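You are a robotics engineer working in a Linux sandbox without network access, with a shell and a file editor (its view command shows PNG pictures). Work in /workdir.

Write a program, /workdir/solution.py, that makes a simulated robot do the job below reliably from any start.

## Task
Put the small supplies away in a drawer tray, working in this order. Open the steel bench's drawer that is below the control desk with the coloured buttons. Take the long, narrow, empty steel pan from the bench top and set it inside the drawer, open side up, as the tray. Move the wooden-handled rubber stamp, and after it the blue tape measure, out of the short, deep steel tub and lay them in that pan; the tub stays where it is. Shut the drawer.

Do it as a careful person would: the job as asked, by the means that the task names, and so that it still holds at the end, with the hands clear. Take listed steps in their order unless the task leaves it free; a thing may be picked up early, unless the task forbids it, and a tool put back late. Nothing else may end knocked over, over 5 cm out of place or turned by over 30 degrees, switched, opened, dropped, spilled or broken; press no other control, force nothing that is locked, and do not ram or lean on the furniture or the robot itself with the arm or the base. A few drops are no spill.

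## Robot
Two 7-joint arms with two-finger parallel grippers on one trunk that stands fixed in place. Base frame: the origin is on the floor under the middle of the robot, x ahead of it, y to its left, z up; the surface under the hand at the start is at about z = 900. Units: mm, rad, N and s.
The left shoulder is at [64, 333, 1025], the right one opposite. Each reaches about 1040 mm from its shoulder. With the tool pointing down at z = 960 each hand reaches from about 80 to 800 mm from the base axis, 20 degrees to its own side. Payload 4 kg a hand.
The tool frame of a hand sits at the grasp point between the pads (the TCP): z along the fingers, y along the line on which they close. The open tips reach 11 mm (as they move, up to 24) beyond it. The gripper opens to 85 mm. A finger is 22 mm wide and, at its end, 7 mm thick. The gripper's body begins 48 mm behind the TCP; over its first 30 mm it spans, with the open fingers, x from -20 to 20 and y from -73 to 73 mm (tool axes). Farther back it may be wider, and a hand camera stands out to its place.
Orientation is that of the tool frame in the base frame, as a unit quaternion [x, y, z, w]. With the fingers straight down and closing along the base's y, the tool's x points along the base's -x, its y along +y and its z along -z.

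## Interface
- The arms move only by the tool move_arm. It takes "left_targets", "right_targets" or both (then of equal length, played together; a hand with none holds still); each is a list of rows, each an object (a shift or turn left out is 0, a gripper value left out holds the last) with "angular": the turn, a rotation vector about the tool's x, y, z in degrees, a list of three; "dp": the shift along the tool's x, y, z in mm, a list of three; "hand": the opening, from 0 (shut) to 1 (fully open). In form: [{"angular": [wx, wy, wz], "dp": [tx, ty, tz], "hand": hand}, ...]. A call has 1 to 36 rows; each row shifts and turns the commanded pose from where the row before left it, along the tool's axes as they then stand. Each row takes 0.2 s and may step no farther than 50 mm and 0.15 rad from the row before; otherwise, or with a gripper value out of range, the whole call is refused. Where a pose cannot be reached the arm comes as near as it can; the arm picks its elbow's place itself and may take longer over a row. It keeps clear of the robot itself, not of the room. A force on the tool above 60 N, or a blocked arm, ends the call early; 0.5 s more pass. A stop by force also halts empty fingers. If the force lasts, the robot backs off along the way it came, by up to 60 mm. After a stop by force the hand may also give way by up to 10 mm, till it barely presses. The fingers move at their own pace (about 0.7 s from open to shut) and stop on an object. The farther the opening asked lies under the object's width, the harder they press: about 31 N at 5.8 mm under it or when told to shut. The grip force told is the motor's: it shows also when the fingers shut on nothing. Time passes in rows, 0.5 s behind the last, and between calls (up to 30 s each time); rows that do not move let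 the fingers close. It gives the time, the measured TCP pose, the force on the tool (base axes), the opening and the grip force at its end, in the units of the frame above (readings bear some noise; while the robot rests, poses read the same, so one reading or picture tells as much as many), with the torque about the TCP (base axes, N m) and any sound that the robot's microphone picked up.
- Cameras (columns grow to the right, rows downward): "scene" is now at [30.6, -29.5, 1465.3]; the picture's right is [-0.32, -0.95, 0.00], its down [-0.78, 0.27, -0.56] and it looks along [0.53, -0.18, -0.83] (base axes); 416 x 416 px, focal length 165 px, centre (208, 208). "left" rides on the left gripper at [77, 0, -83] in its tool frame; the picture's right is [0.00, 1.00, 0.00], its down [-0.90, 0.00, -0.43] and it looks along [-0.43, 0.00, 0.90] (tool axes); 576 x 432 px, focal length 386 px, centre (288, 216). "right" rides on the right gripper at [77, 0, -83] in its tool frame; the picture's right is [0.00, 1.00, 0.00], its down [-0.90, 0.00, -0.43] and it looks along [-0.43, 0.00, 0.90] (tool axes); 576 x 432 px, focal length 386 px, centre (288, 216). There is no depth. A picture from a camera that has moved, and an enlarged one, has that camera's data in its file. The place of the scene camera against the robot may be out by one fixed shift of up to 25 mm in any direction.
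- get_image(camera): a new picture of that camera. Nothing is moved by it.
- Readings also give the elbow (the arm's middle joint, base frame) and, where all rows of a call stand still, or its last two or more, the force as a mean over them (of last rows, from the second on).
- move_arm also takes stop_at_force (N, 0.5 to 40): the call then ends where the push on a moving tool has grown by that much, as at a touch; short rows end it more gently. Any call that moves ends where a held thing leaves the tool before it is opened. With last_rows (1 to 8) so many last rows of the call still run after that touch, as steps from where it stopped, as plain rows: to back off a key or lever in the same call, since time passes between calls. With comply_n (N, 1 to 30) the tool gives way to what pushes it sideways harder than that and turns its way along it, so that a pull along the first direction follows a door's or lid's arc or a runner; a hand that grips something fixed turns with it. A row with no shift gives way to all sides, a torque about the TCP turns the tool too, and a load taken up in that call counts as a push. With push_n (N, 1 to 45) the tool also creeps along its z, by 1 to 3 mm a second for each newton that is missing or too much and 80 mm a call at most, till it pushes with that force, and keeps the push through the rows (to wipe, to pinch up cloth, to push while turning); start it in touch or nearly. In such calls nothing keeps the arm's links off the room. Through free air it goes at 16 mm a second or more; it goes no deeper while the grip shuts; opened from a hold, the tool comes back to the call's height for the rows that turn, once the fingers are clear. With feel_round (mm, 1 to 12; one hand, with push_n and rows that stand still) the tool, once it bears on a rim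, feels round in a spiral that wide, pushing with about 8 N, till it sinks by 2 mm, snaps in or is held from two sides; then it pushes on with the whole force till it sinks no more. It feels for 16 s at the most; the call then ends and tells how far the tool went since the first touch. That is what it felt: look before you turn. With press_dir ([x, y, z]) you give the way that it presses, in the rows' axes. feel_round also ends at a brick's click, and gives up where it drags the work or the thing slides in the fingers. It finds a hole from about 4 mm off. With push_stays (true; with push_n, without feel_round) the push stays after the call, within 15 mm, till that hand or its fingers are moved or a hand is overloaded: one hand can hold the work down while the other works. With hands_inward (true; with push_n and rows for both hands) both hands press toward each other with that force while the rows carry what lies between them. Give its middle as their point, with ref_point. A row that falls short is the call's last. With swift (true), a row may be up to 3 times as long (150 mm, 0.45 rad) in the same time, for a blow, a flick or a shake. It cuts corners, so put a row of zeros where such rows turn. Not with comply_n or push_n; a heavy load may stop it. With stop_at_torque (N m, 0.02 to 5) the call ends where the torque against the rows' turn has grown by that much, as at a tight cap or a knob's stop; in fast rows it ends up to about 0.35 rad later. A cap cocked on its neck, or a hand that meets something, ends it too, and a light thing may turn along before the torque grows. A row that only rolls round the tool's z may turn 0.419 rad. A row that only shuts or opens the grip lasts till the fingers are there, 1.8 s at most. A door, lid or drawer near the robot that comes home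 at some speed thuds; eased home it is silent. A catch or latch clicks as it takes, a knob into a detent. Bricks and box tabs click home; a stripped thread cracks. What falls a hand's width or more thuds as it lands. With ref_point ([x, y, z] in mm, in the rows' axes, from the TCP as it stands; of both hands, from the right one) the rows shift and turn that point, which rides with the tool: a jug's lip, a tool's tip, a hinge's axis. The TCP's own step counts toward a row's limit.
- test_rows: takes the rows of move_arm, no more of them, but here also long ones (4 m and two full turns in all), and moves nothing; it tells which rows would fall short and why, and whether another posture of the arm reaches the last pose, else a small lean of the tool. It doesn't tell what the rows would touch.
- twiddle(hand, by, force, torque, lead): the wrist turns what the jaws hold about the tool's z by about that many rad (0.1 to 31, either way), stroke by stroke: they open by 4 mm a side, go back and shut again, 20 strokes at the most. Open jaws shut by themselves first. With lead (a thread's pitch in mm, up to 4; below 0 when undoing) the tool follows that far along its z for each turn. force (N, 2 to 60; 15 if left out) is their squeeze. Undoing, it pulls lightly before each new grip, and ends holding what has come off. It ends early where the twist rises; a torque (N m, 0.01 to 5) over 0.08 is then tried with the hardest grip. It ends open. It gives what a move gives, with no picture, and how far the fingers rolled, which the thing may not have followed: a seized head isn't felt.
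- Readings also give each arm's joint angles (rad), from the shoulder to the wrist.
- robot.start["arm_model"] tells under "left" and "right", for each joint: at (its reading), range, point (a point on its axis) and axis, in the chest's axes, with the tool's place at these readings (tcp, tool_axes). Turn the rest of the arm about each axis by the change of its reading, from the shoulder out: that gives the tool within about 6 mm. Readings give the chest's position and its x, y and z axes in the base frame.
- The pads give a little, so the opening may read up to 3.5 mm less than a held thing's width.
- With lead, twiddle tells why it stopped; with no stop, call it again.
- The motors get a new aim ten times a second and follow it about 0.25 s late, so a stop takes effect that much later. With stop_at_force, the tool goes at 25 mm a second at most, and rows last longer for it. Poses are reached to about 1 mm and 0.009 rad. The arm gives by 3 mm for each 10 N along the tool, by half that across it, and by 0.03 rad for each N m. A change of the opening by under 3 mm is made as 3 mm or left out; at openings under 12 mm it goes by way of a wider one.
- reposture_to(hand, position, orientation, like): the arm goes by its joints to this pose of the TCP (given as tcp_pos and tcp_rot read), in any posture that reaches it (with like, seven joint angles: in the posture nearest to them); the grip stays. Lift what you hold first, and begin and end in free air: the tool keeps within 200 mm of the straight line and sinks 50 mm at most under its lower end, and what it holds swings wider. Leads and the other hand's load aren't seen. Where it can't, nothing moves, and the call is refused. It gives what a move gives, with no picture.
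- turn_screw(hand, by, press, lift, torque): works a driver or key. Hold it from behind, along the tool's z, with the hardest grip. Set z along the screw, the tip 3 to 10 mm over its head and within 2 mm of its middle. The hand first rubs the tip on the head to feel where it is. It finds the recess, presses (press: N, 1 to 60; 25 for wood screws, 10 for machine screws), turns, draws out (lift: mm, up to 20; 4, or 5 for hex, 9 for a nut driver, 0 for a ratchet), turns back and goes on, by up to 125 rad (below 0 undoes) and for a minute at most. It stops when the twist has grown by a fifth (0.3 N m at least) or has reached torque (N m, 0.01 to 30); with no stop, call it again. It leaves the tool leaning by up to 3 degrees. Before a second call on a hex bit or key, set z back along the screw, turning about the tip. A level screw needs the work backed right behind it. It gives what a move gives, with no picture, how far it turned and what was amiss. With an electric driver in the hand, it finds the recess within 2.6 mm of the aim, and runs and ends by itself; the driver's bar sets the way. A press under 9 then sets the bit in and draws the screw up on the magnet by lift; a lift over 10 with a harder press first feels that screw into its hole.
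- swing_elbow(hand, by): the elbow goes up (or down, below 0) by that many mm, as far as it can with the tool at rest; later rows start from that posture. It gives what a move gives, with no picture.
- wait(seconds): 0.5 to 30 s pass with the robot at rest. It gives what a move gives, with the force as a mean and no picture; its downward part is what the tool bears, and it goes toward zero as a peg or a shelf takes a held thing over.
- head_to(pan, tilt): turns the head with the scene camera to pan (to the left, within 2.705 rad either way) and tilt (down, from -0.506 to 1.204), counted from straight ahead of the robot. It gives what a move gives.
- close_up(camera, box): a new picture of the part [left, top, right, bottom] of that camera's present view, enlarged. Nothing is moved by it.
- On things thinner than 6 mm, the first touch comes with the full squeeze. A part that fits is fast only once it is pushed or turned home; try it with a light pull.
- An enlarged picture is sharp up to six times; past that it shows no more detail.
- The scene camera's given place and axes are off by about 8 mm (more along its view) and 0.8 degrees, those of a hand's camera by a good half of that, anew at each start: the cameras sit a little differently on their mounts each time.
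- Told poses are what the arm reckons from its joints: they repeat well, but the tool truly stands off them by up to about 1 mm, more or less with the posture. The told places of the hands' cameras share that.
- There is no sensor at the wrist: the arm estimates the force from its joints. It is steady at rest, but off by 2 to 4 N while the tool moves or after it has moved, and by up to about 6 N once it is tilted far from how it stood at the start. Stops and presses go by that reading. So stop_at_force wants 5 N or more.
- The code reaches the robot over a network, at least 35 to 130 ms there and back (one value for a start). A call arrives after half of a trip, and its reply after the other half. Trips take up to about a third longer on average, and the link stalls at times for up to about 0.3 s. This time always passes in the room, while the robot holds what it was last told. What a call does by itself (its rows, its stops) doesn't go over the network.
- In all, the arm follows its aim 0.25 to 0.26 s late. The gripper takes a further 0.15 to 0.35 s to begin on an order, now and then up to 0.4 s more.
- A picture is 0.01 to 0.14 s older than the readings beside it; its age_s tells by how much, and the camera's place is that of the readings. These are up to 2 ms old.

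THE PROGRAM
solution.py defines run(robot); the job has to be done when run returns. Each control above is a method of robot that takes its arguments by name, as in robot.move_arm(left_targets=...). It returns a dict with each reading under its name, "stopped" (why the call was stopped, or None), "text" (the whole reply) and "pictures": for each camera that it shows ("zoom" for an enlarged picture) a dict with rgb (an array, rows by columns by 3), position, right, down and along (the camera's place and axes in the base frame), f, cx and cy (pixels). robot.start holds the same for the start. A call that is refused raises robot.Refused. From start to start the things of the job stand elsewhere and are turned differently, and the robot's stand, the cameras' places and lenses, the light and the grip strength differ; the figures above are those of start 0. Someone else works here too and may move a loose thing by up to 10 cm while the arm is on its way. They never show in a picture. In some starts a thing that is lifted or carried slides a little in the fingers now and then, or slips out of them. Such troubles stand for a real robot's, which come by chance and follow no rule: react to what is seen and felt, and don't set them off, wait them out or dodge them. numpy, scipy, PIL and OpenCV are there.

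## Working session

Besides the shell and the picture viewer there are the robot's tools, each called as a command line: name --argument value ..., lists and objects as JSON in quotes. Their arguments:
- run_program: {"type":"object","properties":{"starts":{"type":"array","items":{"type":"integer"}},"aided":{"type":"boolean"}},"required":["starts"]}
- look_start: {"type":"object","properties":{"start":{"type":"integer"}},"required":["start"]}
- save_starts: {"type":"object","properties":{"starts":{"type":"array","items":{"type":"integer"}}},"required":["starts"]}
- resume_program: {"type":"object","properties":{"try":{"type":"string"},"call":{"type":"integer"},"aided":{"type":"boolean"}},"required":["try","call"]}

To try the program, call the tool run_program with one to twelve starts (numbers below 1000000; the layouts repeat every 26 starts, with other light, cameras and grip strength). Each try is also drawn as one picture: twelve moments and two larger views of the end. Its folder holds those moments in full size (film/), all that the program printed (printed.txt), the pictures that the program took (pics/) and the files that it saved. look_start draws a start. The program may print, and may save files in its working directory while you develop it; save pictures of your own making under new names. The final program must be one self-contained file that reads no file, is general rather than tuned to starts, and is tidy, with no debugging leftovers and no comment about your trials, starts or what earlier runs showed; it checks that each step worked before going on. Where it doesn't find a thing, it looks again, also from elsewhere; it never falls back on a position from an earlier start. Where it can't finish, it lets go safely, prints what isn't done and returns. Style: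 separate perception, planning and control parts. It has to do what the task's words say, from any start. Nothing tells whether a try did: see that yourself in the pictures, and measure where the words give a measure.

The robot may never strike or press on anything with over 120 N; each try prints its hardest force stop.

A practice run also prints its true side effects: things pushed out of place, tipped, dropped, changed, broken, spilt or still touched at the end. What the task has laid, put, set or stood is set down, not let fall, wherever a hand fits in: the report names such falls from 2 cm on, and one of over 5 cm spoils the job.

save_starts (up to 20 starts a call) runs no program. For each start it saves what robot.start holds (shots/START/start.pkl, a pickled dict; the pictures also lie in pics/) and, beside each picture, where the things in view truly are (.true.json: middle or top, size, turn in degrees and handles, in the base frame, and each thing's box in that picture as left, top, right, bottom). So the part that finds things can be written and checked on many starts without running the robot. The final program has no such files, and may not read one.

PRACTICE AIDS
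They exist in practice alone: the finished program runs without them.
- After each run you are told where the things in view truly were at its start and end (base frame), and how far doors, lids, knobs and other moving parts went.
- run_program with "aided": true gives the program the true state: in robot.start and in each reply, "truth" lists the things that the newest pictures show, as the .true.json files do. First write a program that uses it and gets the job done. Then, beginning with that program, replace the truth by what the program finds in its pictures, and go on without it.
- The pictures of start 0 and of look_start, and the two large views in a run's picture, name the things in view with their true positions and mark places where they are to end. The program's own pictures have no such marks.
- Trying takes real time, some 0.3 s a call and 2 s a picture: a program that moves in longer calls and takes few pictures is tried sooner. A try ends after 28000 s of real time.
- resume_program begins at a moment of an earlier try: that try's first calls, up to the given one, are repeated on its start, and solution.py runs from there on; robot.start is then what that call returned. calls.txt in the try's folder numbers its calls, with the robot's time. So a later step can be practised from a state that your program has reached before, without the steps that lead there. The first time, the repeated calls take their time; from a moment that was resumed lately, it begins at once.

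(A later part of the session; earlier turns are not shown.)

```bash
cd /workdir && cat dev/p0_common.py dev/p1_perception.py
```

```text
"""Stow the stamp and the tape measure in a steel pan inside the bench's drawer.

Parts: shapes and frames, perception (pictures to poses), planning (poses to arm paths),
control (paths to robot calls) and the job, which strings them together and checks each step.
Lengths are in mm, angles in rad, and a pose is a 4 x 4 matrix in the base frame.
"""
from dataclasses import dataclass, field
from functools import cache, cached_property
from itertools import product

import cv2
import numpy as np
from scipy.ndimage import map_coordinates
from scipy.optimize import least_squares
from scipy.sparse.csgraph import dijkstra
from scipy.spatial.transform import Rotation

# ======================================================================================
# Shapes and frames
# ======================================================================================

SIDES = ('left', 'right')
X, Y, UP = np.eye(3)

# The bench's frame lies on the floor under the middle of the shut drawer's handle:
# x runs along the bench to the left, y out of it (the way the drawer opens), z up.
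BENCH_Z, BENCH_UNDERSIDE, BENCH_EDGE = 900.0, 860.0, -25.0
BENCH_RIGHT_END, BENCH_MIDDLE = -555.0, (-40.0, -170.0, BENCH_Z)
BAR_Z, BAR_THICKNESS = 790.0, 12.0
FRONT_OUTSIDE, FRONT_INSIDE, FRONT_HALF_WIDTH, FRONT_TOP = -43.0, -64.0, 273.0, 856.0
DRAWER_FLOOR, DRAWER_HALF_WIDTH, DRAWER_TRAVEL = 735.0, 235.0, 380.0
DRAWER = 'drawer'

# Bounds (x, x, y, y, z, z) of what stands at the back of the bench, and the rolls of tape in the drawer.
DESK = (-150.0, 370.0, -900.0, -485.0, 900.0, 1100.0)
CASE = (-525.0, -185.0, -750.0, -362.0, 900.0, 1070.0)
CASE_FLAPS = (-560.0, -160.0, -750.0, -320.0, 1070.0, 1225.0)
ROLL_RADIUS, ROLL_CORE, ROLL_HEIGHTS = 57.0, 38.0, (25.0, 48.0)

# The robot's own body: the slab that carries the arms, and the hand camera on its tool.
SLAB = (-90.0, 160.0, -475.0, 475.0, 670.0, 745.0)
CAMERA_PLACE = np.array([77.0, 0.0, -83.0])
CAMERA_AXES = np.array([[0.0, 1.0, 0.0], [-0.90283, 0.0, -0.43], [-0.43, 0.0, 0.90283]])
WIDEST = 85.0


class Trouble(Exception):
    """A step did not work out."""


@dataclass(frozen=True)
class Vessel:
    """A flanged steel pan; its frame lies under the middle of its floor, x along its length."""
    name: str
    length: float
    width: float
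    height: float
    corner: float = 35.0
    flange: float = 14.5
    floor_inset: float = 26.0
    floor_thickness: float = 4.0

    def inset(self, points):
        """How far these points of its frame lie inside the rim's outer edge, seen from above."""
        over = np.abs(points[..., :2]) - [self.length / 2 - self.corner, self.width / 2 - self.corner]
        return self.corner - np.linalg.norm(np.maximum(over, 0), axis=-1) - np.minimum(over.max(axis=-1), 0)

    def bottom(self, frame):
        return to_base(frame, self.ring(self.floor_inset, 0))[:, 2].min()

    def ring(self, inset, z):
        """A closed line round the vessel, that far inside the rim's outer edge."""
        angles = np.radians(np.arange(4)[:, None] * 90 + np.linspace(0, 90, 7))
        hubs = np.array([[1, 1], [-1, 1], [-1, -1], [1, -1]]) * [self.length / 2 - self.corner,
                                                                 self.width / 2 - self.corner]
        line = hubs[:, None] + (self.corner - inset) * np.stack([np.cos(angles), np.sin(angles)], -1)
        line = line.reshape(-1, 2)
        return np.column_stack([np.vstack([line, line[:1]]), np.full(len(line) + 1, z)])


PAN = Vessel('pan', 265.0, 162.0, 65.0)
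TUB = Vessel('tub', 200.0, 176.0, 80.0)


def unit(vector):
    vector = np.asarray(vector, float)
    return vector / np.linalg.norm(vector)


def pose(rot=np.eye(3), place=(0, 0, 0)):
    result = np.eye(4)
    result[:3, :3], result[:3, 3] = rot, place
    return result


def turn(axis, angle):
    return Rotation.from_rotvec(np.asarray(axis, float) * angle).as_matrix()


def upright(x, y, z, yaw=0.0):
    return pose(turn(UP, yaw), (x, y, z))


def yaw_of(frame):
    return np.arctan2(frame[1, 0], frame[0, 0])


def tool_axes(pointing, closing):
    """Axes of a tool whose fingers point and close along these directions."""
    pointing = unit(pointing)
    closing = unit(closing - pointing * np.dot(closing, pointing))
    return np.column_stack([np.cross(closing, pointing), closing, pointing])


def shifted(frame, vector):
    return pose(frame[:3, :3], frame[:3, 3] + vector)


def backed(frame, distance):
    return shifted(frame, -distance * frame[:3, 2])


def to_base(frame, points):
    return np.asarray(points) @ frame[:3, :3].T + frame[:3, 3]


def to_local(frame, points):
    return (np.asarray(points) - frame[:3, 3]) @ frame[:3, :3]


def gap(first, second):
    """Distance and angle between two poses."""
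    angle = Rotation.from_matrix(first[:3, :3].T @ second[:3, :3]).magnitude()
    return np.linalg.norm(first[:3, 3] - second[:3, 3]), angle


def between(firsts, seconds, step, angle_step):
    """Poses along straight moves (steps x moves x 4 x 4), without their beginnings."""
    shift = seconds[:, :3, 3] - firsts[:, :3, 3]
    spin = Rotation.from_matrix(firsts[:, :3, :3].transpose(0, 2, 1) @ seconds[:, :3, :3]).as_rotvec()
    count = max(np.linalg.norm(shift, axis=1).max() / step, np.linalg.norm(spin, axis=1).max() / angle_step)
    shares = np.linspace(0, 1, int(count) + 2)[1:, None, None]
    result = np.tile(np.eye(4), (len(shares), len(firsts), 1, 1))
    turns = Rotation.from_rotvec((shares * spin).reshape(-1, 3)).as_matrix()
    result[..., :3, :3] = firsts[:, :3, :3] @ turns.reshape(len(shares), -1, 3, 3)
    result[..., :3, 3] = firsts[:, :3, 3] + shares * shift
    return result


def resample(line, spacing):
    """Evenly spaced points on a polyline, and its direction at each."""
    line = np.asarray(line, float)
    run = np.concatenate([[0], np.cumsum(np.linalg.norm(np.diff(line, axis=0), axis=1))])
    marks = np.linspace(0, run[-1], max(int(round(run[-1] / spacing)), 1) + 1)
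    points = np.column_stack([np.interp(marks, run, column) for column in line.T])
    steps = np.diff(points, axis=0)
    return (points[1:] + points[:-1]) / 2, steps / np.linalg.norm(steps, axis=1, keepdims=True)


def box_corners(x0, x1, y0, y1, z0, z1):
    return np.array(list(product((x0, x1), (y0, y1), (z0, z1))), float)


def fingertip(opening):
    """How far the fingertips reach beyond the TCP at this opening."""
    return 24 - 13 * (opening / WIDEST) ** 2


@dataclass(frozen=True, eq=False)
class Pinch:
    """A way to grip: the best spot, the line of closing, the width there, and how far (x, y, z) the spot may be off."""
    spot: np.ndarray
    closing: np.ndarray
    width: float
    slack: tuple = (0, 0, 0)
    cost: float = 0.0


@dataclass(frozen=True, eq=False)
class Supply:
    """A small thing, made of convex parts; standing, its frame lies under its middle, x along its length.

    Each part has the main colour (BODY), the second colour (TRIM) or none that can be relied on (LABEL).
    `rests` are the turns in which it can stay on a level surface.
    """
    name: str
    colours: tuple
    parts: tuple
    rests: tuple
    pinches: tuple

    @cached_property
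    def corners(self):
        return np.vstack([corners for corners, _ in self.parts])

    def resting(self, rot, x, y, z):
        """Its pose with this turn and its middle over x, y when it bears on the level z."""
        turned = self.corners @ rot.T
        middle = (turned.min(axis=0) + turned.max(axis=0)) / 2
        return pose(rot, (x - middle[0], y - middle[1], z - turned[:, 2].min()))

    def middle(self, frame):
        return to_base(frame, (self.corners.min(axis=0) + self.corners.max(axis=0)) / 2)

    def bottom(self, frame):
        return to_base(frame, self.corners)[:, 2].min()


def lathed(*profile, count=12):
    """Corners of a body turned about z, from (radius, z) pairs."""
    angles = np.linspace(0, 2 * np.pi, count, endpoint=False)
    return np.array([(radius * np.cos(a), radius * np.sin(a), z) for radius, z in profile for a in angles])


def tape_disc(radius, y0, y1):
    return lathed((radius, y0), (radius, y1))[:, [0, 2, 1]] + 33 * UP


BODY, TRIM, LABEL = 1, 2, 3
STAMP = Supply('stamp', ('wood',), (
    (box_corners(-31, 31, -15.5, 15.5, 0, 19), BODY), (lathed((8.5, 19), (6.5, 34)), BODY),
    (lathed((6.5, 34), (11, 50), (15.3, 60), (15.8, 65), (13, 71), (5, 77)), BODY),
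    (box_corners(-26, 26, 15.4, 15.6, 0, 14), LABEL), (box_corners(-26, 26, -15.6, -15.4, 0, 14), LABEL)),
    (np.eye(3), turn(X, np.pi / 2), turn(X, -np.pi / 2), turn(Y, 1.87), turn(Y, -1.87)),
    (*(Pinch(64 * UP, turn(UP, heading) @ turn(Y, lean) @ X, 31.0, cost=1.5 * abs(lean))
       for heading, lean in product(np.arange(6) * np.pi / 6, (0, -0.25, 0.25, -0.45, 0.45))),
     Pinch(10 * UP, X, 62.0, (0, 10, 5)), Pinch(10 * UP, Y, 32.0, (20, 0, 5))))
TAPE = Supply('tape measure', ('dark', 'blue'), (
    (np.vstack([tape_disc(33, -14, 14), box_corners(-35, 34, -14, 14, 0, 24)]), BODY),
    (tape_disc(26.5, 14, 16.3), TRIM), (tape_disc(26.5, -16.3, -14), TRIM),
    (tape_disc(21, 16.3, 16.5), LABEL), (tape_disc(21, -16.5, -16.3), LABEL),
    (box_corners(-8.5, 8.5, -7, 7, 32, 35) @ turn(Y, 0.72).T + 33 * UP, TRIM)),
    (np.eye(3), turn(X, np.pi / 2), turn(X, -np.pi / 2)),
    (Pinch(35 * UP, Y, 32.5, (18, 0, 25)),
     *(Pinch(33 * UP, turn(Y, angle + off) @ X, width + 20 * abs(off), (11, 24, 12), 2.5 + 4 * abs(off))
       for (angle, width), off in product(((0, 70.0), (np.pi / 2, 66.0)), (0, -0.25, 0.25)))))


# ======================================================================================
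# Perception
# ======================================================================================

# Hue (degrees), its spread, least saturation and least value.
COLOURS = {'wood': (28, 16, 0.40, 0.24), 'blue': (220, 20, 0.42, 0.22), 'red': (355, 16, 0.45, 0.35),
           'yellow': (50, 11, 0.55, 0.45), 'green': (140, 28, 0.42, 0.28)}


class Picture:
    """A picture with its camera's pose; `opening` is that of the fingers that show in it, if any."""

    def __init__(self, shot, place=None, axes=None, tool=None, opening=None):
        self.rgb = np.ascontiguousarray(shot['rgb'])
        self.place = np.array(shot['position'], float) if place is None else place
        self.axes = np.array([shot['right'], shot['down'], shot['along']], float) if axes is None else axes
        self.focal = shot['f']
        self.centre = np.array([shot['cx'], shot['cy']]) - 0.5
        self.size = np.array(self.rgb.shape[1::-1])
        self.clear = np.ones(self.rgb.shape[:2], np.uint8)
        self.colours = {}
        if tool is not None:
            for side, part in product((-1, 1), finger_parts(opening)):
                self.paint(self.clear, to_base(tool, part * [1, side, 1]), 0)

    def project(self, points):
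        seen = (np.asarray(points) - self.place) @ self.axes.T
        return self.centre + self.focal * seen[..., :2] / np.maximum(seen[..., 2:], 1.0)

    def on_level(self, pixels, z):
        """Where the rays through these pixels meet the height z; very far off if they do not."""
        flat = (np.asarray(pixels, float) - self.centre) / self.focal
        rays = flat @ self.axes[:2] + self.axes[2]
        return self.place + rays * ((z - self.place[2]) / np.minimum(rays[..., 2:], -1e-3))

    def sample(self, image, points):
        """Values of an image of this picture at these points, and whether each point is in view."""
        pixels = np.round(self.project(points)).astype(int)
        inside = np.all((pixels >= 0) & (pixels < self.size), axis=-1)
        column, row = np.moveaxis(np.clip(pixels, 0, self.size - 1), -1, 0)
        return image[row, column], inside & (self.clear[row, column] > 0)

    def shows(self, points):
        return self.sample(self.clear, points)[1]

    def paint(self, image, corners, value):
        """Fills the convex hull of these points into an image of this picture."""
        hull = cv2.convexHull(np.clip(self.project(corners) * 8, -1e5, 1e5).astype(np.int32))
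        cv2.fillConvexPoly(image, hull, value, shift=3)

    @cached_property
    def slope(self):
        grey = cv2.GaussianBlur(self.rgb.astype(np.float32).mean(axis=2), (0, 0), 1.1)
        return np.stack([cv2.Sobel(grey, -1, 1, 0), cv2.Sobel(grey, -1, 0, 1)], -1) / 8

    @cached_property
    def edges(self):
        """Pixels of thin edges, their directions and how sure each is."""
        strength = np.linalg.norm(self.slope, axis=-1)
        grain = max(np.percentile(strength, 20), 0.3)
        scaled = np.round(self.slope * 64).astype(np.int16)
        thin = cv2.Canny(scaled[..., 0], scaled[..., 1], 64 * 2.5 * grain, 64 * 5 * grain, L2gradient=True)
        row, column = np.nonzero((thin > 0) & (self.clear > 0))
        across = self.slope[row, column] / strength[row, column, None]
        before, after = (map_coordinates(strength, [row + way * across[:, 1], column + way * across[:, 0]],
                                         order=1, mode='nearest') for way in (-1, 1))
        bulge = np.maximum(2 * strength[row, column] - before - after, 1e-3)
        pixels = np.column_stack([column, row]) + across * np.clip((after - before) / (2 * bulge), -0.5, 0.5)[:, None]
        sureness = np.clip(bulge / (0.8 * grain), 0, 1) / np.abs(across).max(axis=1)
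        return pixels, across[:, ::-1] * [1, -1], sureness

    @cached_property
    def hsv(self):
        """Hue (degrees), saturation and value, balanced on the grey steel and floor in view."""
        rgb = cv2.GaussianBlur(self.rgb.astype(np.float32), (0, 0), 0.7)
        top, bottom = rgb.max(axis=2), rgb.min(axis=2)
        grey = (top > 110) & (top < 245) & (top - bottom < 0.17 * top)
        if grey.sum() > 2000:
            cast = np.median(rgb[grey] / rgb[grey].mean(axis=1, keepdims=True), axis=0)
            rgb = rgb / cast
        return cv2.cvtColor((rgb / 255).astype(np.float32), cv2.COLOR_RGB2HSV)

    def colour(self, name):
        """How well each pixel has the named colour, from 0 to 1."""
        if name not in self.colours:
            hues, saturations, values = np.moveaxis(self.hsv, -1, 0)
            if name == 'dark':
                self.colours[name] = np.maximum(ramp(0.38 - values, 0.2), self.colour('blue'))
            else:
                hue, spread, saturation, value = COLOURS[name]
                off = np.abs((hues - hue + 180) % 360 - 180)
                self.colours[name] = (ramp(spread - off, 10) * ramp(saturations - saturation, 0.16)
                                      * ramp(values - value, 0.12))
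        return self.colours[name]


def ramp(excess, width):
    return np.clip(0.5 + excess / width, 0, 1)


def finger_parts(opening):
    """Convex pieces that cover one finger in the tool frame, a little oversize."""
    inner, tip = opening / 2 - 1.5, fingertip(opening)
    return (box_corners(-12.5, 12.5, inner, inner + 15, tip - 45, tip + 1),
            box_corners(-21, 21, inner - 4, inner + 38, tip - 62, tip - 34))
< truncated lines 344-386 >
..., e / spread),
                              error, loss='soft_l1', x_scale=spread).x
    pixels_for(error)
    return camera.place, camera.axes


# ---- The control desk

BUTTON_Z = 975.0
DESK_BUTTONS = {'green': (263.0, -532.0), 'red': (195.0, -531.0), 'blue': (128.0, -532.0), 'yellow': (-105.0, -511.0)}


def blobs(picture, colour, smallest, largest):
    """Middles of the patches of a colour, in pixels and at the buttons' height, whose width lies in this range."""
    _, _, stats, middles = cv2.connectedComponentsWithStats((picture.colour(colour) > 0.4).astype(np.uint8))
    found = []
    for area, pixel in sorted(zip(stats[1:, cv2.CC_STAT_AREA], middles[1:]), key=lambda item: -item[0]):
        spot = picture.on_level(pixel, BUTTON_Z)
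        distance = np.linalg.norm(spot - picture.place)
        if distance < 2500 and smallest < np.sqrt(area) * distance / picture.focal < largest:
            found.append((pixel, spot))
    return found


def find_desk(picture):
    """The bench's frame, roughly, from the desk's row of coloured buttons; None if the row is not there."""
    spots = {colour: [spot[:2] for _, spot in blobs(picture, colour, 6, 110)] for colour in DESK_BUTTONS}
    model = {colour: np.append(place, 0) for colour, place in DESK_BUTTONS.items()}
    best, least = None, 22.0
    if not spots['red'] or not spots['blue']:
        return None
    for green, yellow in product(spots['green'], spots['yellow']):
        row, model_row = green - yellow, model['green'] - model['yellow']
        scale = np.linalg.norm(row) / np.linalg.norm(model_row)
        frame = upright(*(green + yellow) / 2, 0, np.arctan2(row[1], row[0]) - np.arctan2(model_row[1], model_row[0]))
        middle = (model['green'] + model['yellow']) / 2
        miss = max(np.linalg.norm(spots[colour] - to_base(frame, scale * (model[colour] - middle))[:2], axis=1).min()
                   for colour in ('red', 'blue'))
        if abs(scale - 1) < 0.18 and miss < least:
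            best, least = frame @ pose(place=-middle), miss
    return best


# ---- Flat outlines: the bench, its handle and the rims of the pans

@dataclass
class Sighting:
    frame: np.ndarray
    score: float


def harmonics(directions):
    """Features whose dot product is 1 for lines of like direction, whichever way they run."""
    angle = np.arctan2(directions[:, 1], directions[:, 0])
    return np.column_stack([np.cos(2 * angle), np.sin(2 * angle), np.cos(4 * angle), np.sin(4 * angle)]) / np.sqrt(2)


def splat(cells, features, size):
    """Adds the features into a square grid at these fractional cells."""
    grid = np.zeros((size * size, features.shape[1]))
    low = np.floor(cells).astype(int)
    for step in product((0, 1), repeat=2):
        cell = low + step
        inside = np.all((cell >= 0) & (cell < size), axis=1)
        share = np.prod(1 - np.abs(cells - cell), axis=1)
        np.add.at(grid, cell[inside] @ [1, size], (features * share[:, None])[inside])
    return grid.reshape(size, size, -1).astype(np.float32)


def edge_map(pictures, centre, z, half, cell):
    """The pictures' edges laid on the level z round the centre; a clear edge has the strength 1."""
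    total = 0
    for picture in pictures:
        pixels, directions, sureness = picture.edges
        spots = picture.on_level(pixels, z)[:, :2]
        steps = picture.on_level(pixels + directions, z)[:, :2] - spots
        lengths = np.minimum(np.linalg.norm(steps, axis=1), 8) / cell
        grid = splat((spots - centre) / cell + half, harmonics(steps) * (sureness * lengths)[:, None], 2 * half + 1)
        grid = cv2.GaussianBlur(grid, (0, 0), 1.2) * 3.2
        total = total + grid / np.maximum(np.linalg.norm(grid, axis=-1, keepdims=True), 1)
    return total / len(pictures)


def search_outline(pictures, outline, guess, reach, yaws, cell, allowed=None):
    """The best level pose of an outline (level polylines) near a guess, scored by its share that lies on edges."""
    levels = {}
    for line in outline:
        levels.setdefault(line[0][2], []).append(np.hstack(resample(line, cell)))
    levels = {z: np.vstack(parts) for z, parts in levels.items()}
    steps, scores = int(np.ceil(reach / cell)), 0
    for z, marks in levels.items():
        half = int(np.linalg.norm(marks[:, :2], axis=1).max() / cell) + 2
        edges = edge_map(pictures, guess[:2, 3], guess[2, 3] + z, half + steps, cell)
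        stencils = (splat((marks[:, :3] @ rot.T)[:, :2] / cell + half, harmonics(marks[:, 3:] @ rot.T), 2 * half + 1)
                    for rot in (turn(UP, yaw_of(guess) + yaw) for yaw in yaws))
        scores = scores + np.array([cv2.matchTemplate(edges, stencil, cv2.TM_CCORR) for stencil in stencils])
    if allowed is not None:
        rows, columns = np.mgrid[-steps:steps + 1, -steps:steps + 1] * cell
        scores = scores * allowed(guess[:3, 3] + np.stack([columns, rows, 0 * rows], -1))
    peak = np.array(np.unravel_index(scores.argmax(), scores.shape))
    exact = peak.astype(float)
    for axis, step in enumerate(np.eye(3, dtype=int)):
        if 0 < peak[axis] < scores.shape[axis] - 1:
            before, after = scores[tuple(peak - step)], scores[tuple(peak + step)]
            exact[axis] += (after - before) / (2 * max(2 * scores.max() - before - after, 1e-6))
    place = guess[:3, 3] + cell * np.array([exact[2] - steps, exact[1] - steps, 0])
    frame = upright(*place, yaw_of(guess) + np.interp(exact[0], np.arange(len(yaws)), yaws))
    points = to_base(frame, np.vstack(list(levels.values()))[:, :3])
    in_view = np.mean([picture.shows(points).sum() for picture in pictures])
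    return Sighting(frame, scores.max() / max(in_view, 0.3 * len(points)))


def find_outline(pictures, outline, guess, reach, swing, allowed=None):
    """Searches coarsely within reach and swing of the guess, then finely."""
    size = max(np.linalg.norm(np.array(line)[:, :2], axis=1).max() for line in outline)
    yaws = np.linspace(-swing, swing, 2 * int(np.ceil(swing * size / 6)) + 1)
    rough = search_outline(pictures, outline, guess, reach, yaws, 3.0, allowed)
    return search_outline(pictures, outline, rough.frame, 6, np.linspace(-7, 7, 11) / size, 1.2)


def rim_outline(vessel):
    return [vessel.ring(0, vessel.height - 2), vessel.ring(vessel.flange, vessel.height - 1)]


def handle_outline():
    outer = [(-96, -38), (-96, -8), (-92, 1), (-82, 6), (82, 6), (92, 1), (96, -8), (96, -38)]
    inner = [(-84, -38), (-84, -10), (-80, -6), (80, -6), (84, -10), (84, -38)]
    return [[(x, y, BAR_Z) for x, y in line] for line in (outer, inner)]


def bench_outline():
    return handle_outline() + [[(-300, BENCH_EDGE, BENCH_Z), (300, BENCH_EDGE, BENCH_Z)]]


def roll_outline(height):
    return [lathed((radius, height), count=36)[[*range(36), 0]] for radius in (ROLL_RADIUS - 0.5, ROLL_CORE)]


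# ---- The stamp and the tape measure

class Patch:
    """The part of a picture round one spot, on which a supply's likeness can be scored quickly."""
    SIZE, MM_PER_PIXEL = 150, 1.1

    def __init__(self, picture, supply, spot):
        zoom = max((spot - picture.place) @ picture.axes[2], 60) / picture.focal / self.MM_PER_PIXEL
        self.picture, self.supply, self.zoom = picture, supply, zoom
        self.offset = self.SIZE / 2 - zoom * picture.project(spot)
        warp, size = np.column_stack([zoom * np.eye(2), self.offset]), (self.SIZE, self.SIZE)
        self.colours = [cv2.warpAffine(picture.colour(name).astype(np.float32), warp, size) for name in supply.colours]
        self.clear = cv2.warpAffine(picture.clear, warp, size, flags=cv2.INTER_NEAREST) > 0
        light = cv2.warpAffine(np.log(picture.rgb + np.float32(25)), warp, size, borderMode=cv2.BORDER_REPLICATE)
        light = cv2.GaussianBlur(light, (0, 0), 0.9)
        across, along = (cv2.Sobel(light, -1, *way) / 8 for way in ((1, 0), (0, 1)))
        strength = (across ** 2 + along ** 2).mean(axis=2) + 0.02 ** 2
        self.edginess = [(a * b).mean(axis=2) / strength * self.clear
                         for a, b in ((across, across), (2 * across, along), (along, along))]
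        self.ends = np.cumsum([len(corners) for corners, _ in supply.parts])
        self.middles = np.array([corners.mean(axis=0) for corners, _ in supply.parts])

    def labels(self, frame):
        """The supply's parts as they would show in this pose."""
        pixels = self.picture.project(to_base(frame, self.supply.corners)) * self.zoom + self.offset
        pixels = np.split(np.clip(pixels * 8, -1e5, 1e5).astype(np.int32), self.ends[:-1])
        eye = to_local(frame, self.picture.place)
        behind = np.einsum('ij,ij->i', self.middles - self.middles[0], eye - self.middles) < 0
        order = [*np.nonzero(behind)[0][::-1], *np.nonzero(~behind)[0]]
        image = np.zeros((self.SIZE, self.SIZE), np.uint8)
        for index in order:
            cv2.fillConvexPoly(image, cv2.convexHull(pixels[index]), self.supply.parts[index][1], shift=3)
        return image

    def likeness(self, frame):
        """How well the supply's colours and outline in this pose match the picture, and its share in view."""
        labels = self.labels(frame)
        usable, scores = self.clear & (labels != LABEL), []
        for colour, shape in zip(self.colours, (labels > 0, labels == TRIM)):
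            near = cv2.dilate(shape.view(np.uint8), np.ones((9, 9), np.uint8)) > 0
            inside, around = (colour[mask & usable] for mask in (shape, near & ~shape))
            scores.append(inside.sum() / (inside.size + 20) - around.sum() / (around.size + 20))
        outline = cv2.GaussianBlur((labels > 0).astype(np.float32), (5, 5), 0.8)
        across, along = cv2.Sobel(outline, -1, 1, 0), cv2.Sobel(outline, -1, 0, 1)
        weights = (across * across, across * along, along * along)
        on_edges = sum(map(np.vdot, weights, self.edginess)) / ((weights[0] + weights[2])[self.clear].sum() + 200)
        in_view = np.count_nonzero(self.clear & (labels > 0)) / max(np.count_nonzero(labels), 900)
        return (np.mean(scores) + on_edges) / 2, in_view


def likeness(patches, frame):
    scores, shares = np.array([patch.likeness(frame) for patch in patches]).T
    return scores @ shares / max(shares.sum(), 0.6 * len(patches))


def climb(score, start, steps, halvings):
    """Pattern search for the greatest score."""
    best, value, steps = np.array(start, float), score(start), np.diag(steps).astype(float)
    for _ in range(halvings):
        for _ in range(8):
            before = value
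            for step in np.vstack([steps, -steps]):
                if (tried := score(best + step)) > value:
                    best, value = best + step, tried
            if value == before:
                break
        steps /= 2
    return best, value


def rough_poses(pictures, supply, spots):
    """Likely resting poses of a supply over these spots of its possible supports, best first."""
    def evidence(colour, points):
        values, seen = np.array([picture.sample(picture.colour(colour), points) for picture in pictures]).swapaxes(0, 1)
        return np.where(seen.any(axis=0), np.where(seen, values, 1).min(axis=0), 0)

    probes = np.array(list(product((-20, 0, 20), (-20, 0, 20), (12, 30, 60))))
    promise = evidence(supply.colours[-1], spots[:, None] + probes).max(axis=1)
    spots, found = spots[promise > 0.25], []
    solid = [corners for corners, kind in supply.parts if kind == BODY]
    core = np.vstack([0.6 * corners[::max(len(corners) // 8, 1)] + 0.4 * corners.mean(axis=0) for corners in solid])
    trim = [corners[::2] for corners, kind in supply.parts if kind == TRIM]
    for rest, yaw in product(supply.rests, np.arange(16) * np.pi / 8) if len(spots) else ():
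        frame = supply.resting(turn(UP, yaw) @ rest, 0, 0, 0)
        shape = to_base(frame, supply.corners)
        outward = lathed((1, 0))
        fence = shape[(shape @ outward.T).argmax(axis=0)] + 14 * outward
        score = (evidence(supply.colours[0], spots[:, None] + to_base(frame, core)).mean(axis=1)
                 - 0.7 * evidence(supply.colours[0], spots[:, None] + fence).mean(axis=1))
        for corners in trim:
            score += 0.6 * evidence(supply.colours[1], spots[:, None] + to_base(frame, corners)).mean(axis=1)
        found += [(score[i], rest, yaw, spots[i]) for i in np.argsort(-score)[:40]]
    chosen = []
    for item in sorted(found, key=lambda item: -item[0]):
        like = [other for other in chosen if other[1] is item[1]]
        near = [other for other in like if np.linalg.norm(item[3] - other[3]) < 35]
        if len(like) < 45 / len(supply.rests) and len(near) < 7 and not any(
                np.cos(item[2] - other[2]) > 0.8 and np.linalg.norm(item[3] - other[3]) < 13 for other in near):
            chosen.append(item)
    return [item[1:] for item in chosen]


def settle(patches, supply, rot, spot, steps, halvings):
    """Shifts and turns a resting supply on its level till it fits the patches best."""
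    def frame_for(values):
        return supply.resting(turn(UP, values[2]) @ rot, spot[0] + values[0], spot[1] + values[1], spot[2])

    values, score = climb(lambda values: likeness(patches, frame_for(values)), np.zeros(3), steps, halvings)
    return Sighting(frame_for(values), score)


def find_supply(pictures, supply, spots):
    """The best pose of a supply over these spots; it may lean where two or more pictures show that it does."""
    fits = []
    for rest, yaw, spot in rough_poses(pictures, supply, spots):
        patches = [Patch(picture, supply, spot + 30 * UP) for picture in pictures]
        fits.append((settle(patches, supply, turn(UP, yaw) @ rest, spot, (4, 4, 0.2), 2), patches))
    if not fits:
        return Sighting(np.eye(4), 0.0)
    fits = sorted(fits, key=lambda fit: -fit[0].score)[:3]
    best = max((follow_supply(pictures, supply, fit.frame) for fit, _ in fits), key=lambda fit: fit.score)
    if len(pictures) > 1:
        free = max((loosen(patches, supply, fit.frame) for fit, patches in fits), key=lambda fit: fit.score)
        if free.score > best.score + 0.07:
            return free
    return best


def follow_supply(pictures, supply, frame):
    """Refits a supply close to where it was, keeping its height and lean."""
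    middle = supply.middle(frame)
    corners = to_base(frame, supply.corners)
    spot = np.append((corners.min(axis=0) + corners.max(axis=0))[:2] / 2, corners[:, 2].min())
    return settle([Patch(picture, supply, middle) for picture in pictures], supply, frame[:3, :3], spot, (2, 2, 0.1), 3)


def loosen(patches, supply, frame):
    """Refits a supply with all six freedoms."""
    pivot = pose(place=supply.middle(frame))

    def frame_for(values):
        return pivot @ pose(turn(values[3:], 1), values[:3]) @ np.linalg.inv(pivot) @ frame

    values, score = climb(lambda values: likeness(patches, frame_for(values)), np.zeros(6), (4, 4, 8, 0.3, 0.3, 0.3), 4)
    return Sighting(frame_for(values), score)
```

```bash
cd /workdir && cat dev/dbg.py; cat ed.py; ls runs/028_start2624 runs/028_start2624/* | head -60; cat lg.sh sm.sh; cat dev/p3_control.py
```

```text
# ---------------- development logging (not part of the final file)
import pickle as _pk, time as _tm, traceback as _tb
_LOG=open('log.txt','w'); _T={}; _N=[0]; _J=[None]; _T0=_tm.time()
def _log(*a):
    t=_J[0].state.get('t',0) if _J[0] else 0
    print(f'[{t:6.1f} #{_N[0]}]',*a,file=_LOG,flush=True)
def _r(v,n=1): return np.round(np.asarray(v,float),n).tolist()
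_call=Arms.call
def call(self,name,**k):
    _J[0]=self
    if not _T:
        for t in self.state.get('truth') or []: _T[t['name']]=t
    try: r=_call(self,name,**k)
    except Trouble as e:
        _log(name,'REFUSED',e); raise
    _N[0]+=1
    for t in r.get('truth') or []: _T[t['name']]=t
    if name=='move_arm':
        s='left' if 'left_targets' in k else 'right'; rows=k[s+'_targets']
        _log('  move',s,len(rows),rows[0].get('hand',''),{a:b for a,b in k.items() if 'targets' not in a},'tcp',r[s+'_tcp_pos'],'F',r[s+'_force'],'w',r[s+'_gripper_width'],*(['g',r[s+'_grasp_force']] if rows[0].get('hand')==0 else []),(r['stopped'] or '')[:90],[f'{a}: {b}' for a,b in r.items() if 'reach' in a or 'sound' in a or 'hear' in a] or '')
    if name=='reposture_to':
        s=k['hand']; d=np.abs(np.array(r[s+'_joint angles'])-k['like']).max()
        if d>0.22 or r['stopped']: _log('  reposture',s,_r(k['like'],2),r[s+'_joint angles'],r['stopped'])
    return r
Arms.call=call
_PN=[0]
def _keep(fn):
    def w(self,*a,**k):
        p=fn(self,*a,**k); p.n=_PN[0]; _PN[0]+=1
        cv2.imwrite(f'p{p.n:02d}.jpg',p.rgb[...,::-1],[1,97])
        _pk.dump(dict(place=p.place,axes=p.axes,f=p.focal,centre=p.centre,clear=np.packbits(p.clear),truth=dict(_T),state={a:b for a,b in self.state.items() if a not in('pictures','truth','text')}),open(f'p{p.n:02d}.pkl','wb'))
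        return p
    return w
for _n in('hand_picture','head_picture','head_close_up'): setattr(Arms,_n,_keep(getattr(Arms,_n)))
_NAMES={'pan':'small steel pan','tub':'scrap tub','stamp':'rubber stamp','tape measure':'tape measure'}
def _err(name,f,mid,per):
    t=_T.get(_NAMES[name])
    if not t: return ''
    return f"err {_r(mid-t['centre'])} yaw {(np.degrees(yaw_of(f))-t['yaw']+per/2)%per-per/2:.1f} tilt {np.degrees(np.arccos(np.clip(f[2,2],-1,1))):.0f}/{t['tilt']}"
_CALLS=[]
def _rec(kind,pics,*a):
    _CALLS.append((kind,[p.n for p in pics],*a)); _pk.dump(_CALLS,open('fits.pkl','wb'))
_fo=find_outline
def find_outline(pics,outline,guess,reach,swing,allowed=None):
    t=_tm.process_time(); r=_fo(pics,outline,guess,reach,swing,allowed); z=outline[0][0][2]
    name={63:'pan',78:'tub',790:'handle' if len(outline)==2 else 'bench'}.get(z,'roll'); e=''
    if name in _NAMES: e=_err(name,r.frame,to_base(r.frame,(0,0,z/2+1)),180)
    elif name!='roll' and 'stationery drawer' in _T:
        d=_T['stationery drawer']; n=unit(d['axis']); f=upright(*d['handles'][0][:2],0,np.arctan2(n[1],n[0])-np.pi/2)
        e=f"err {_r(to_local(f,r.frame[:3,3])[:2])} yaw {np.degrees((yaw_of(r.frame)-yaw_of(f)+np.pi)%(2*np.pi)-np.pi):.2f} now {d['now']}"
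    _rec(name,pics,guess,reach,swing,r.frame,r.score)
    _log('outline',name,[p.n for p in pics],f'score {r.score:.2f}',_r(r.frame[:3,3]),e,f'{_tm.process_time()-t:.1f}s'); return r
find_outline=find_outline
_fs,_fl,_IN=find_supply,follow_supply,[0]
def find_supply(pics,sup,spots):
    t=_tm.process_time(); _IN[0]=1; r=_fs(pics,sup,spots); _IN[0]=0; _rec(sup.name,pics,spots.astype(np.float32),r.frame,r.score)
    _log('find',sup.name,[p.n for p in pics],f'score {r.score:.2f}',_r(sup.middle(r.frame)),_err(sup.name,r.frame,sup.middle(r.frame),180),f'{_tm.process_time()-t:.1f}s'); return r
def follow_supply(pics,sup,frame):
    r=_fl(pics,sup,frame)
    if not _IN[0]:
        _rec('follow '+sup.name,pics,frame,r.frame,r.score); _log('follow',sup.name,[p.n for p in pics],f'score {r.score:.2f}',_r(r.frame[:3,3]-frame[:3,3]),_err(sup.name,r.frame,sup.middle(r.frame),180))
    return r
_fd=find_desk
def find_desk(p):
    r=_fd(p); _log('desk',p.n,None if r is None else (_r(r[:2,3]),round(np.degrees(yaw_of(r)),1))); return r
_pl=Planner.plans
def plans(self,strokes,postures,handled=None):
    t=_tm.process_time(); r=_pl(self,strokes,postures,handled)
    if r:
        p=r[0]; s=p.stroke; g=s.poses[s.grip]
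        _log('plans',getattr(handled,'name',handled),len(strokes),len(r),p.side,f'cost {p.cost:.2f} ({s.cost:.2f})',_r(p.posture,2),'grip',_r(g[:3,3],0),f'tilt {np.degrees(np.arccos(-g[2,2])):.0f} w {s.width}','end',_r(s.poses[s.release][:3,3],0),f'gap {self.hand_gap(s,handled,12):.1f}',f'{_tm.process_time()-t:.1f}s')
    else: _log('plans',getattr(handled,'name',handled),len(strokes),'NONE',f'{_tm.process_time()-t:.1f}s')
    return r
Planner.plans=plans
_ro=Planner.route
def route(self,*a):
    t=_tm.process_time(); r=_ro(self,*a)
    if r is None or len(r)>2: _log('route',a[0],None if r is None else len(r),f'{_tm.process_time()-t:.1f}s')
    return r
Planner.route=route
_cr=Arms.can_reach
def can_reach(self,*a):
    r=_cr(self,*a); _N[0]+=1
    if not r: _log('test_rows: falls short')
    return r
Arms.can_reach=can_reach
_print=print
def print(*a,**k):
    if 'file' not in k: _log('PRINT',*a)
    _print(*a,**k)
_run=run
def run(robot):
    try: _run(robot)
    except Exception:
        _log(_tb.format_exc()); raise
    finally: _print(f'wall {_tm.time()-_T0:.0f}s cpu {_tm.process_time():.0f}s pics {_PN[0]}')
def sub(f,a,b):
    f='/workdir/dev/'+f; s=open(f).read(); assert s.count(a)==1,(f,s.count(a),a); open(f,'w').write(s.replace(a,b))
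def cut(f,a,b,new):
    f='/workdir/dev/'+f; s=open(f).read(); i=s.index(a); j=len(s) if b is None else s.index(b,i); open(f,'w').write(s[:i]+new+s[j:])
runs/028_start2624/calls.txt
runs/028_start2624/film.png
runs/028_start2624/printed.txt
runs/028_start2624/solution.py

runs/028_start2624:
calls.txt
film.png
printed.txt
solution.py
#!/bin/bash
# compact view of a log: lg.sh run [from-pattern]
grep -v -e 'plans None' -e ' route ' -e 'move [a-z]* 1 [01]\.[1-9]' -e 'move [a-z]* 1 1.0' $1/log.txt | sed -e "s/stopped in row/STOP/; s/ (\(left\|right\) hand)//; s/the force on the tool changed by as much.*/force/; s/'stop_at_force'/sf/; s/{} //; s/\[\(-\?[0-9.]*, \)\{6\}-\?[0-9.]*\] //; s/np.float64//" | cut -c1-${2:-170}
#!/bin/bash
# summary of runs: sm.sh 017
for d in runs/$1_*; do echo "== $d"; grep -h -e PRINT -e 'Traceback' -e 'Error' -e 'REFUSED' -e 'falls short' -e 'held thing' -e 'reposture' -e sound $d/log.txt | cut -c1-190; grep -h -e 'plans [pst]' $d/log.txt | sed -e 's/\[\(-\?[0-9.]*, \)\{6\}-\?[0-9.]*\] //; s/.*plans //; s/ end \[[^]]*\]//; s/grip \[[^,]*,[^,]*,/z/; s/ measure//' | cut -c1-90 | paste -sd'|'; done


# ======================================================================================
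# Control
# ======================================================================================

class Arms:
    """The robot's calls and readings in terms of tool poses, postures and pictures."""

    def __init__(self, robot, kinematics):
        self.robot, self.kinematics, self.state = robot, kinematics, dict(robot.start)
        self.aims = {side: self.tool(side) for side in SIDES}
        self.mounts = {side: find_mount([robot.start['pictures'][side]], self.width(side)) for side in SIDES}

    def call(self, name, **arguments):
        try:
            reply = getattr(self.robot, name)(**arguments)
        except self.robot.Refused as refusal:
            raise Trouble(f'the robot refused {name}: {refusal}') from refusal
        self.state.update(reply)
        return reply

    def tool(self, side):
        return pose(Rotation.from_quat(self.state[f'{side}_tcp_rot']).as_matrix(), self.state[f'{side}_tcp_pos'])

    def width(self, side):
        return self.state[f'{side}_gripper_width']

    def force(self, side):
        return np.array(self.state[f'{side}_force'], float)

    def postures(self):
        return {side: np.array(self.state[f'{side}_joint angles'], float) for side in SIDES}

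    def away_from(self, side, posture):
        return self.kinematics[side].apart(self.postures()[side], posture)

    def rows(self, side, targets, step):
        """Rows that lead from the hand's last aim through the targets in straight moves, and the poses they reach."""
        poses = [self.aims[side]]
        for target in targets:
            poses += list(between(poses[-1][None], target[None], step, min(step / 250, 0.14))[:, 0])
        changes = np.linalg.inv(poses[:-1]) @ poses[1:]
        turns = np.degrees(Rotation.from_matrix(changes[:, :3, :3]).as_rotvec())
        rows = [{'dp': change[:3, 3].tolist(), 'angular': angles.tolist()} for change, angles in zip(changes, turns)]
        return rows, poses[1:]

    def can_reach(self, side, targets):
        rows = self.rows(side, targets, 1000)[0]
        if len(rows) > 36:
            return self.can_reach(side, targets[:-1])
        return not any('fall short' in key for key in self.robot.test_rows(**{f'{side}_targets': rows}))

    def move(self, side, *targets, step=30, **guards):
        """Moves the hand through the targets, `step` mm a row; tells whether it got there without a stop."""
        rows, poses = self.rows(side, targets, step)
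        for first in range(0, len(rows), 36):
            reply = self.call('move_arm', **{f'{side}_targets': rows[first:first + 36]}, **guards)
            stopped = reply['stopped'] or any('out of reach' in key for key in reply)
            self.aims[side] = self.tool(side) if stopped or 'comply_n' in guards else poses[first:first + 36][-1]
            if stopped:
                return False
        return True

    def grip(self, side, opening):
        """Sets the fingers and gives the opening that they come to."""
        if opening == 0 or abs(opening - self.width(side)) > 2:
            if self.call('move_arm', **{f'{side}_targets': [{'hand': opening / WIDEST}]})['stopped']:
                self.aims[side] = self.tool(side)
        return self.width(side)

    def travel(self, side, route):
        """Takes the arm through these postures in short straight joint moves; tells whether it kept to them."""
        for first, last in zip(route, route[1:]):
            for posture in np.linspace(first, last, int(np.abs(last - first).max() / 0.7) + 2)[1:]:
                tool = self.kinematics[side].forward(posture)[0][0]
                reply = self.call('reposture_to', hand=side, position=tool[:3, 3].tolist(), like=posture.tolist(),
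                                  orientation=Rotation.from_matrix(tool[:3, :3]).as_quat().tolist())
                strayed = reply['stopped'] or self.away_from(side, posture) > 80
                self.aims[side] = self.tool(side) if strayed else tool
                if reply['stopped']:
                    raise Trouble(f'the {side} arm was stopped on its way')
                if strayed:
                    return False
        return True

    def hand_picture(self, side):
        shot = self.call('get_image', camera=side)['pictures'][side]
        told = np.column_stack([shot['right'], shot['down'], shot['along']])
        tool = pose(Rotation.from_matrix(told @ CAMERA_AXES).as_matrix(), self.tool(side)[:3, 3])
        place, axes = self.mounts[side]
        return Picture(shot, to_base(tool, place), axes @ tool[:3, :3].T, tool, self.width(side))

    def head_picture(self, direction=None):
        """A picture from the head, turned to (pan, tilt) first if these are given."""
        if direction is not None:
            self.call('head_to', pan=float(direction[0]), tilt=float(np.clip(direction[1], -0.5, 1.2)))
        return Picture(self.call('get_image', camera='scene')['pictures']['scene'])

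    def head_close_up(self, view, pixel, size):
        corner = np.clip(np.asarray(pixel) - size / 2, 0, view.size - size).astype(int)
        box = [*corner.tolist(), *(corner + size).tolist()]
        return Picture(self.call('close_up', camera='scene', box=box)['pictures']['zoom'])
```

```bash
cd /workdir && ls runs/027_start2 | head -20; grep -l "not where it was" runs/*/log.txt runs/*/printed.txt | head -40
```

```text
calls.txt
film.png
fits.pkl
log.txt
p00.jpg
p00.pkl
p01.jpg
p01.pkl
p02.jpg
p02.pkl
p03.jpg
p03.pkl
p04.jpg
p04.pkl
p05.jpg
p05.pkl
p06.jpg
p06.pkl
p07.jpg
p07.pkl
runs/012_start20/log.txt
runs/012_start5/log.txt
runs/017_start13/log.txt
runs/017_start15/log.txt
runs/017_start6/log.txt
runs/018_start22/log.txt
runs/018_start25/log.txt
runs/018_start29/log.txt
runs/019_start40/log.txt
runs/019_start41/log.txt
runs/026_start24/log.txt
runs/026_start56/log.txt
runs/027_start120/log.txt
runs/027_start19/log.txt
runs/012_start20/printed.txt
runs/012_start5/printed.txt
runs/017_start13/printed.txt
runs/017_start15/printed.txt
runs/017_start6/printed.txt
runs/018_start22/printed.txt
runs/018_start25/printed.txt
runs/018_start29/printed.txt
runs/019_start40/printed.txt
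runs/019_start41/printed.txt
runs/022_start114/printed.txt
runs/023_start125/printed.txt
runs/026_start24/printed.txt
runs/026_start56/printed.txt
runs/027_start120/printed.txt
runs/027_start19/printed.txt
runs/028_start2613/printed.txt
runs/028_start2624/printed.txt
```

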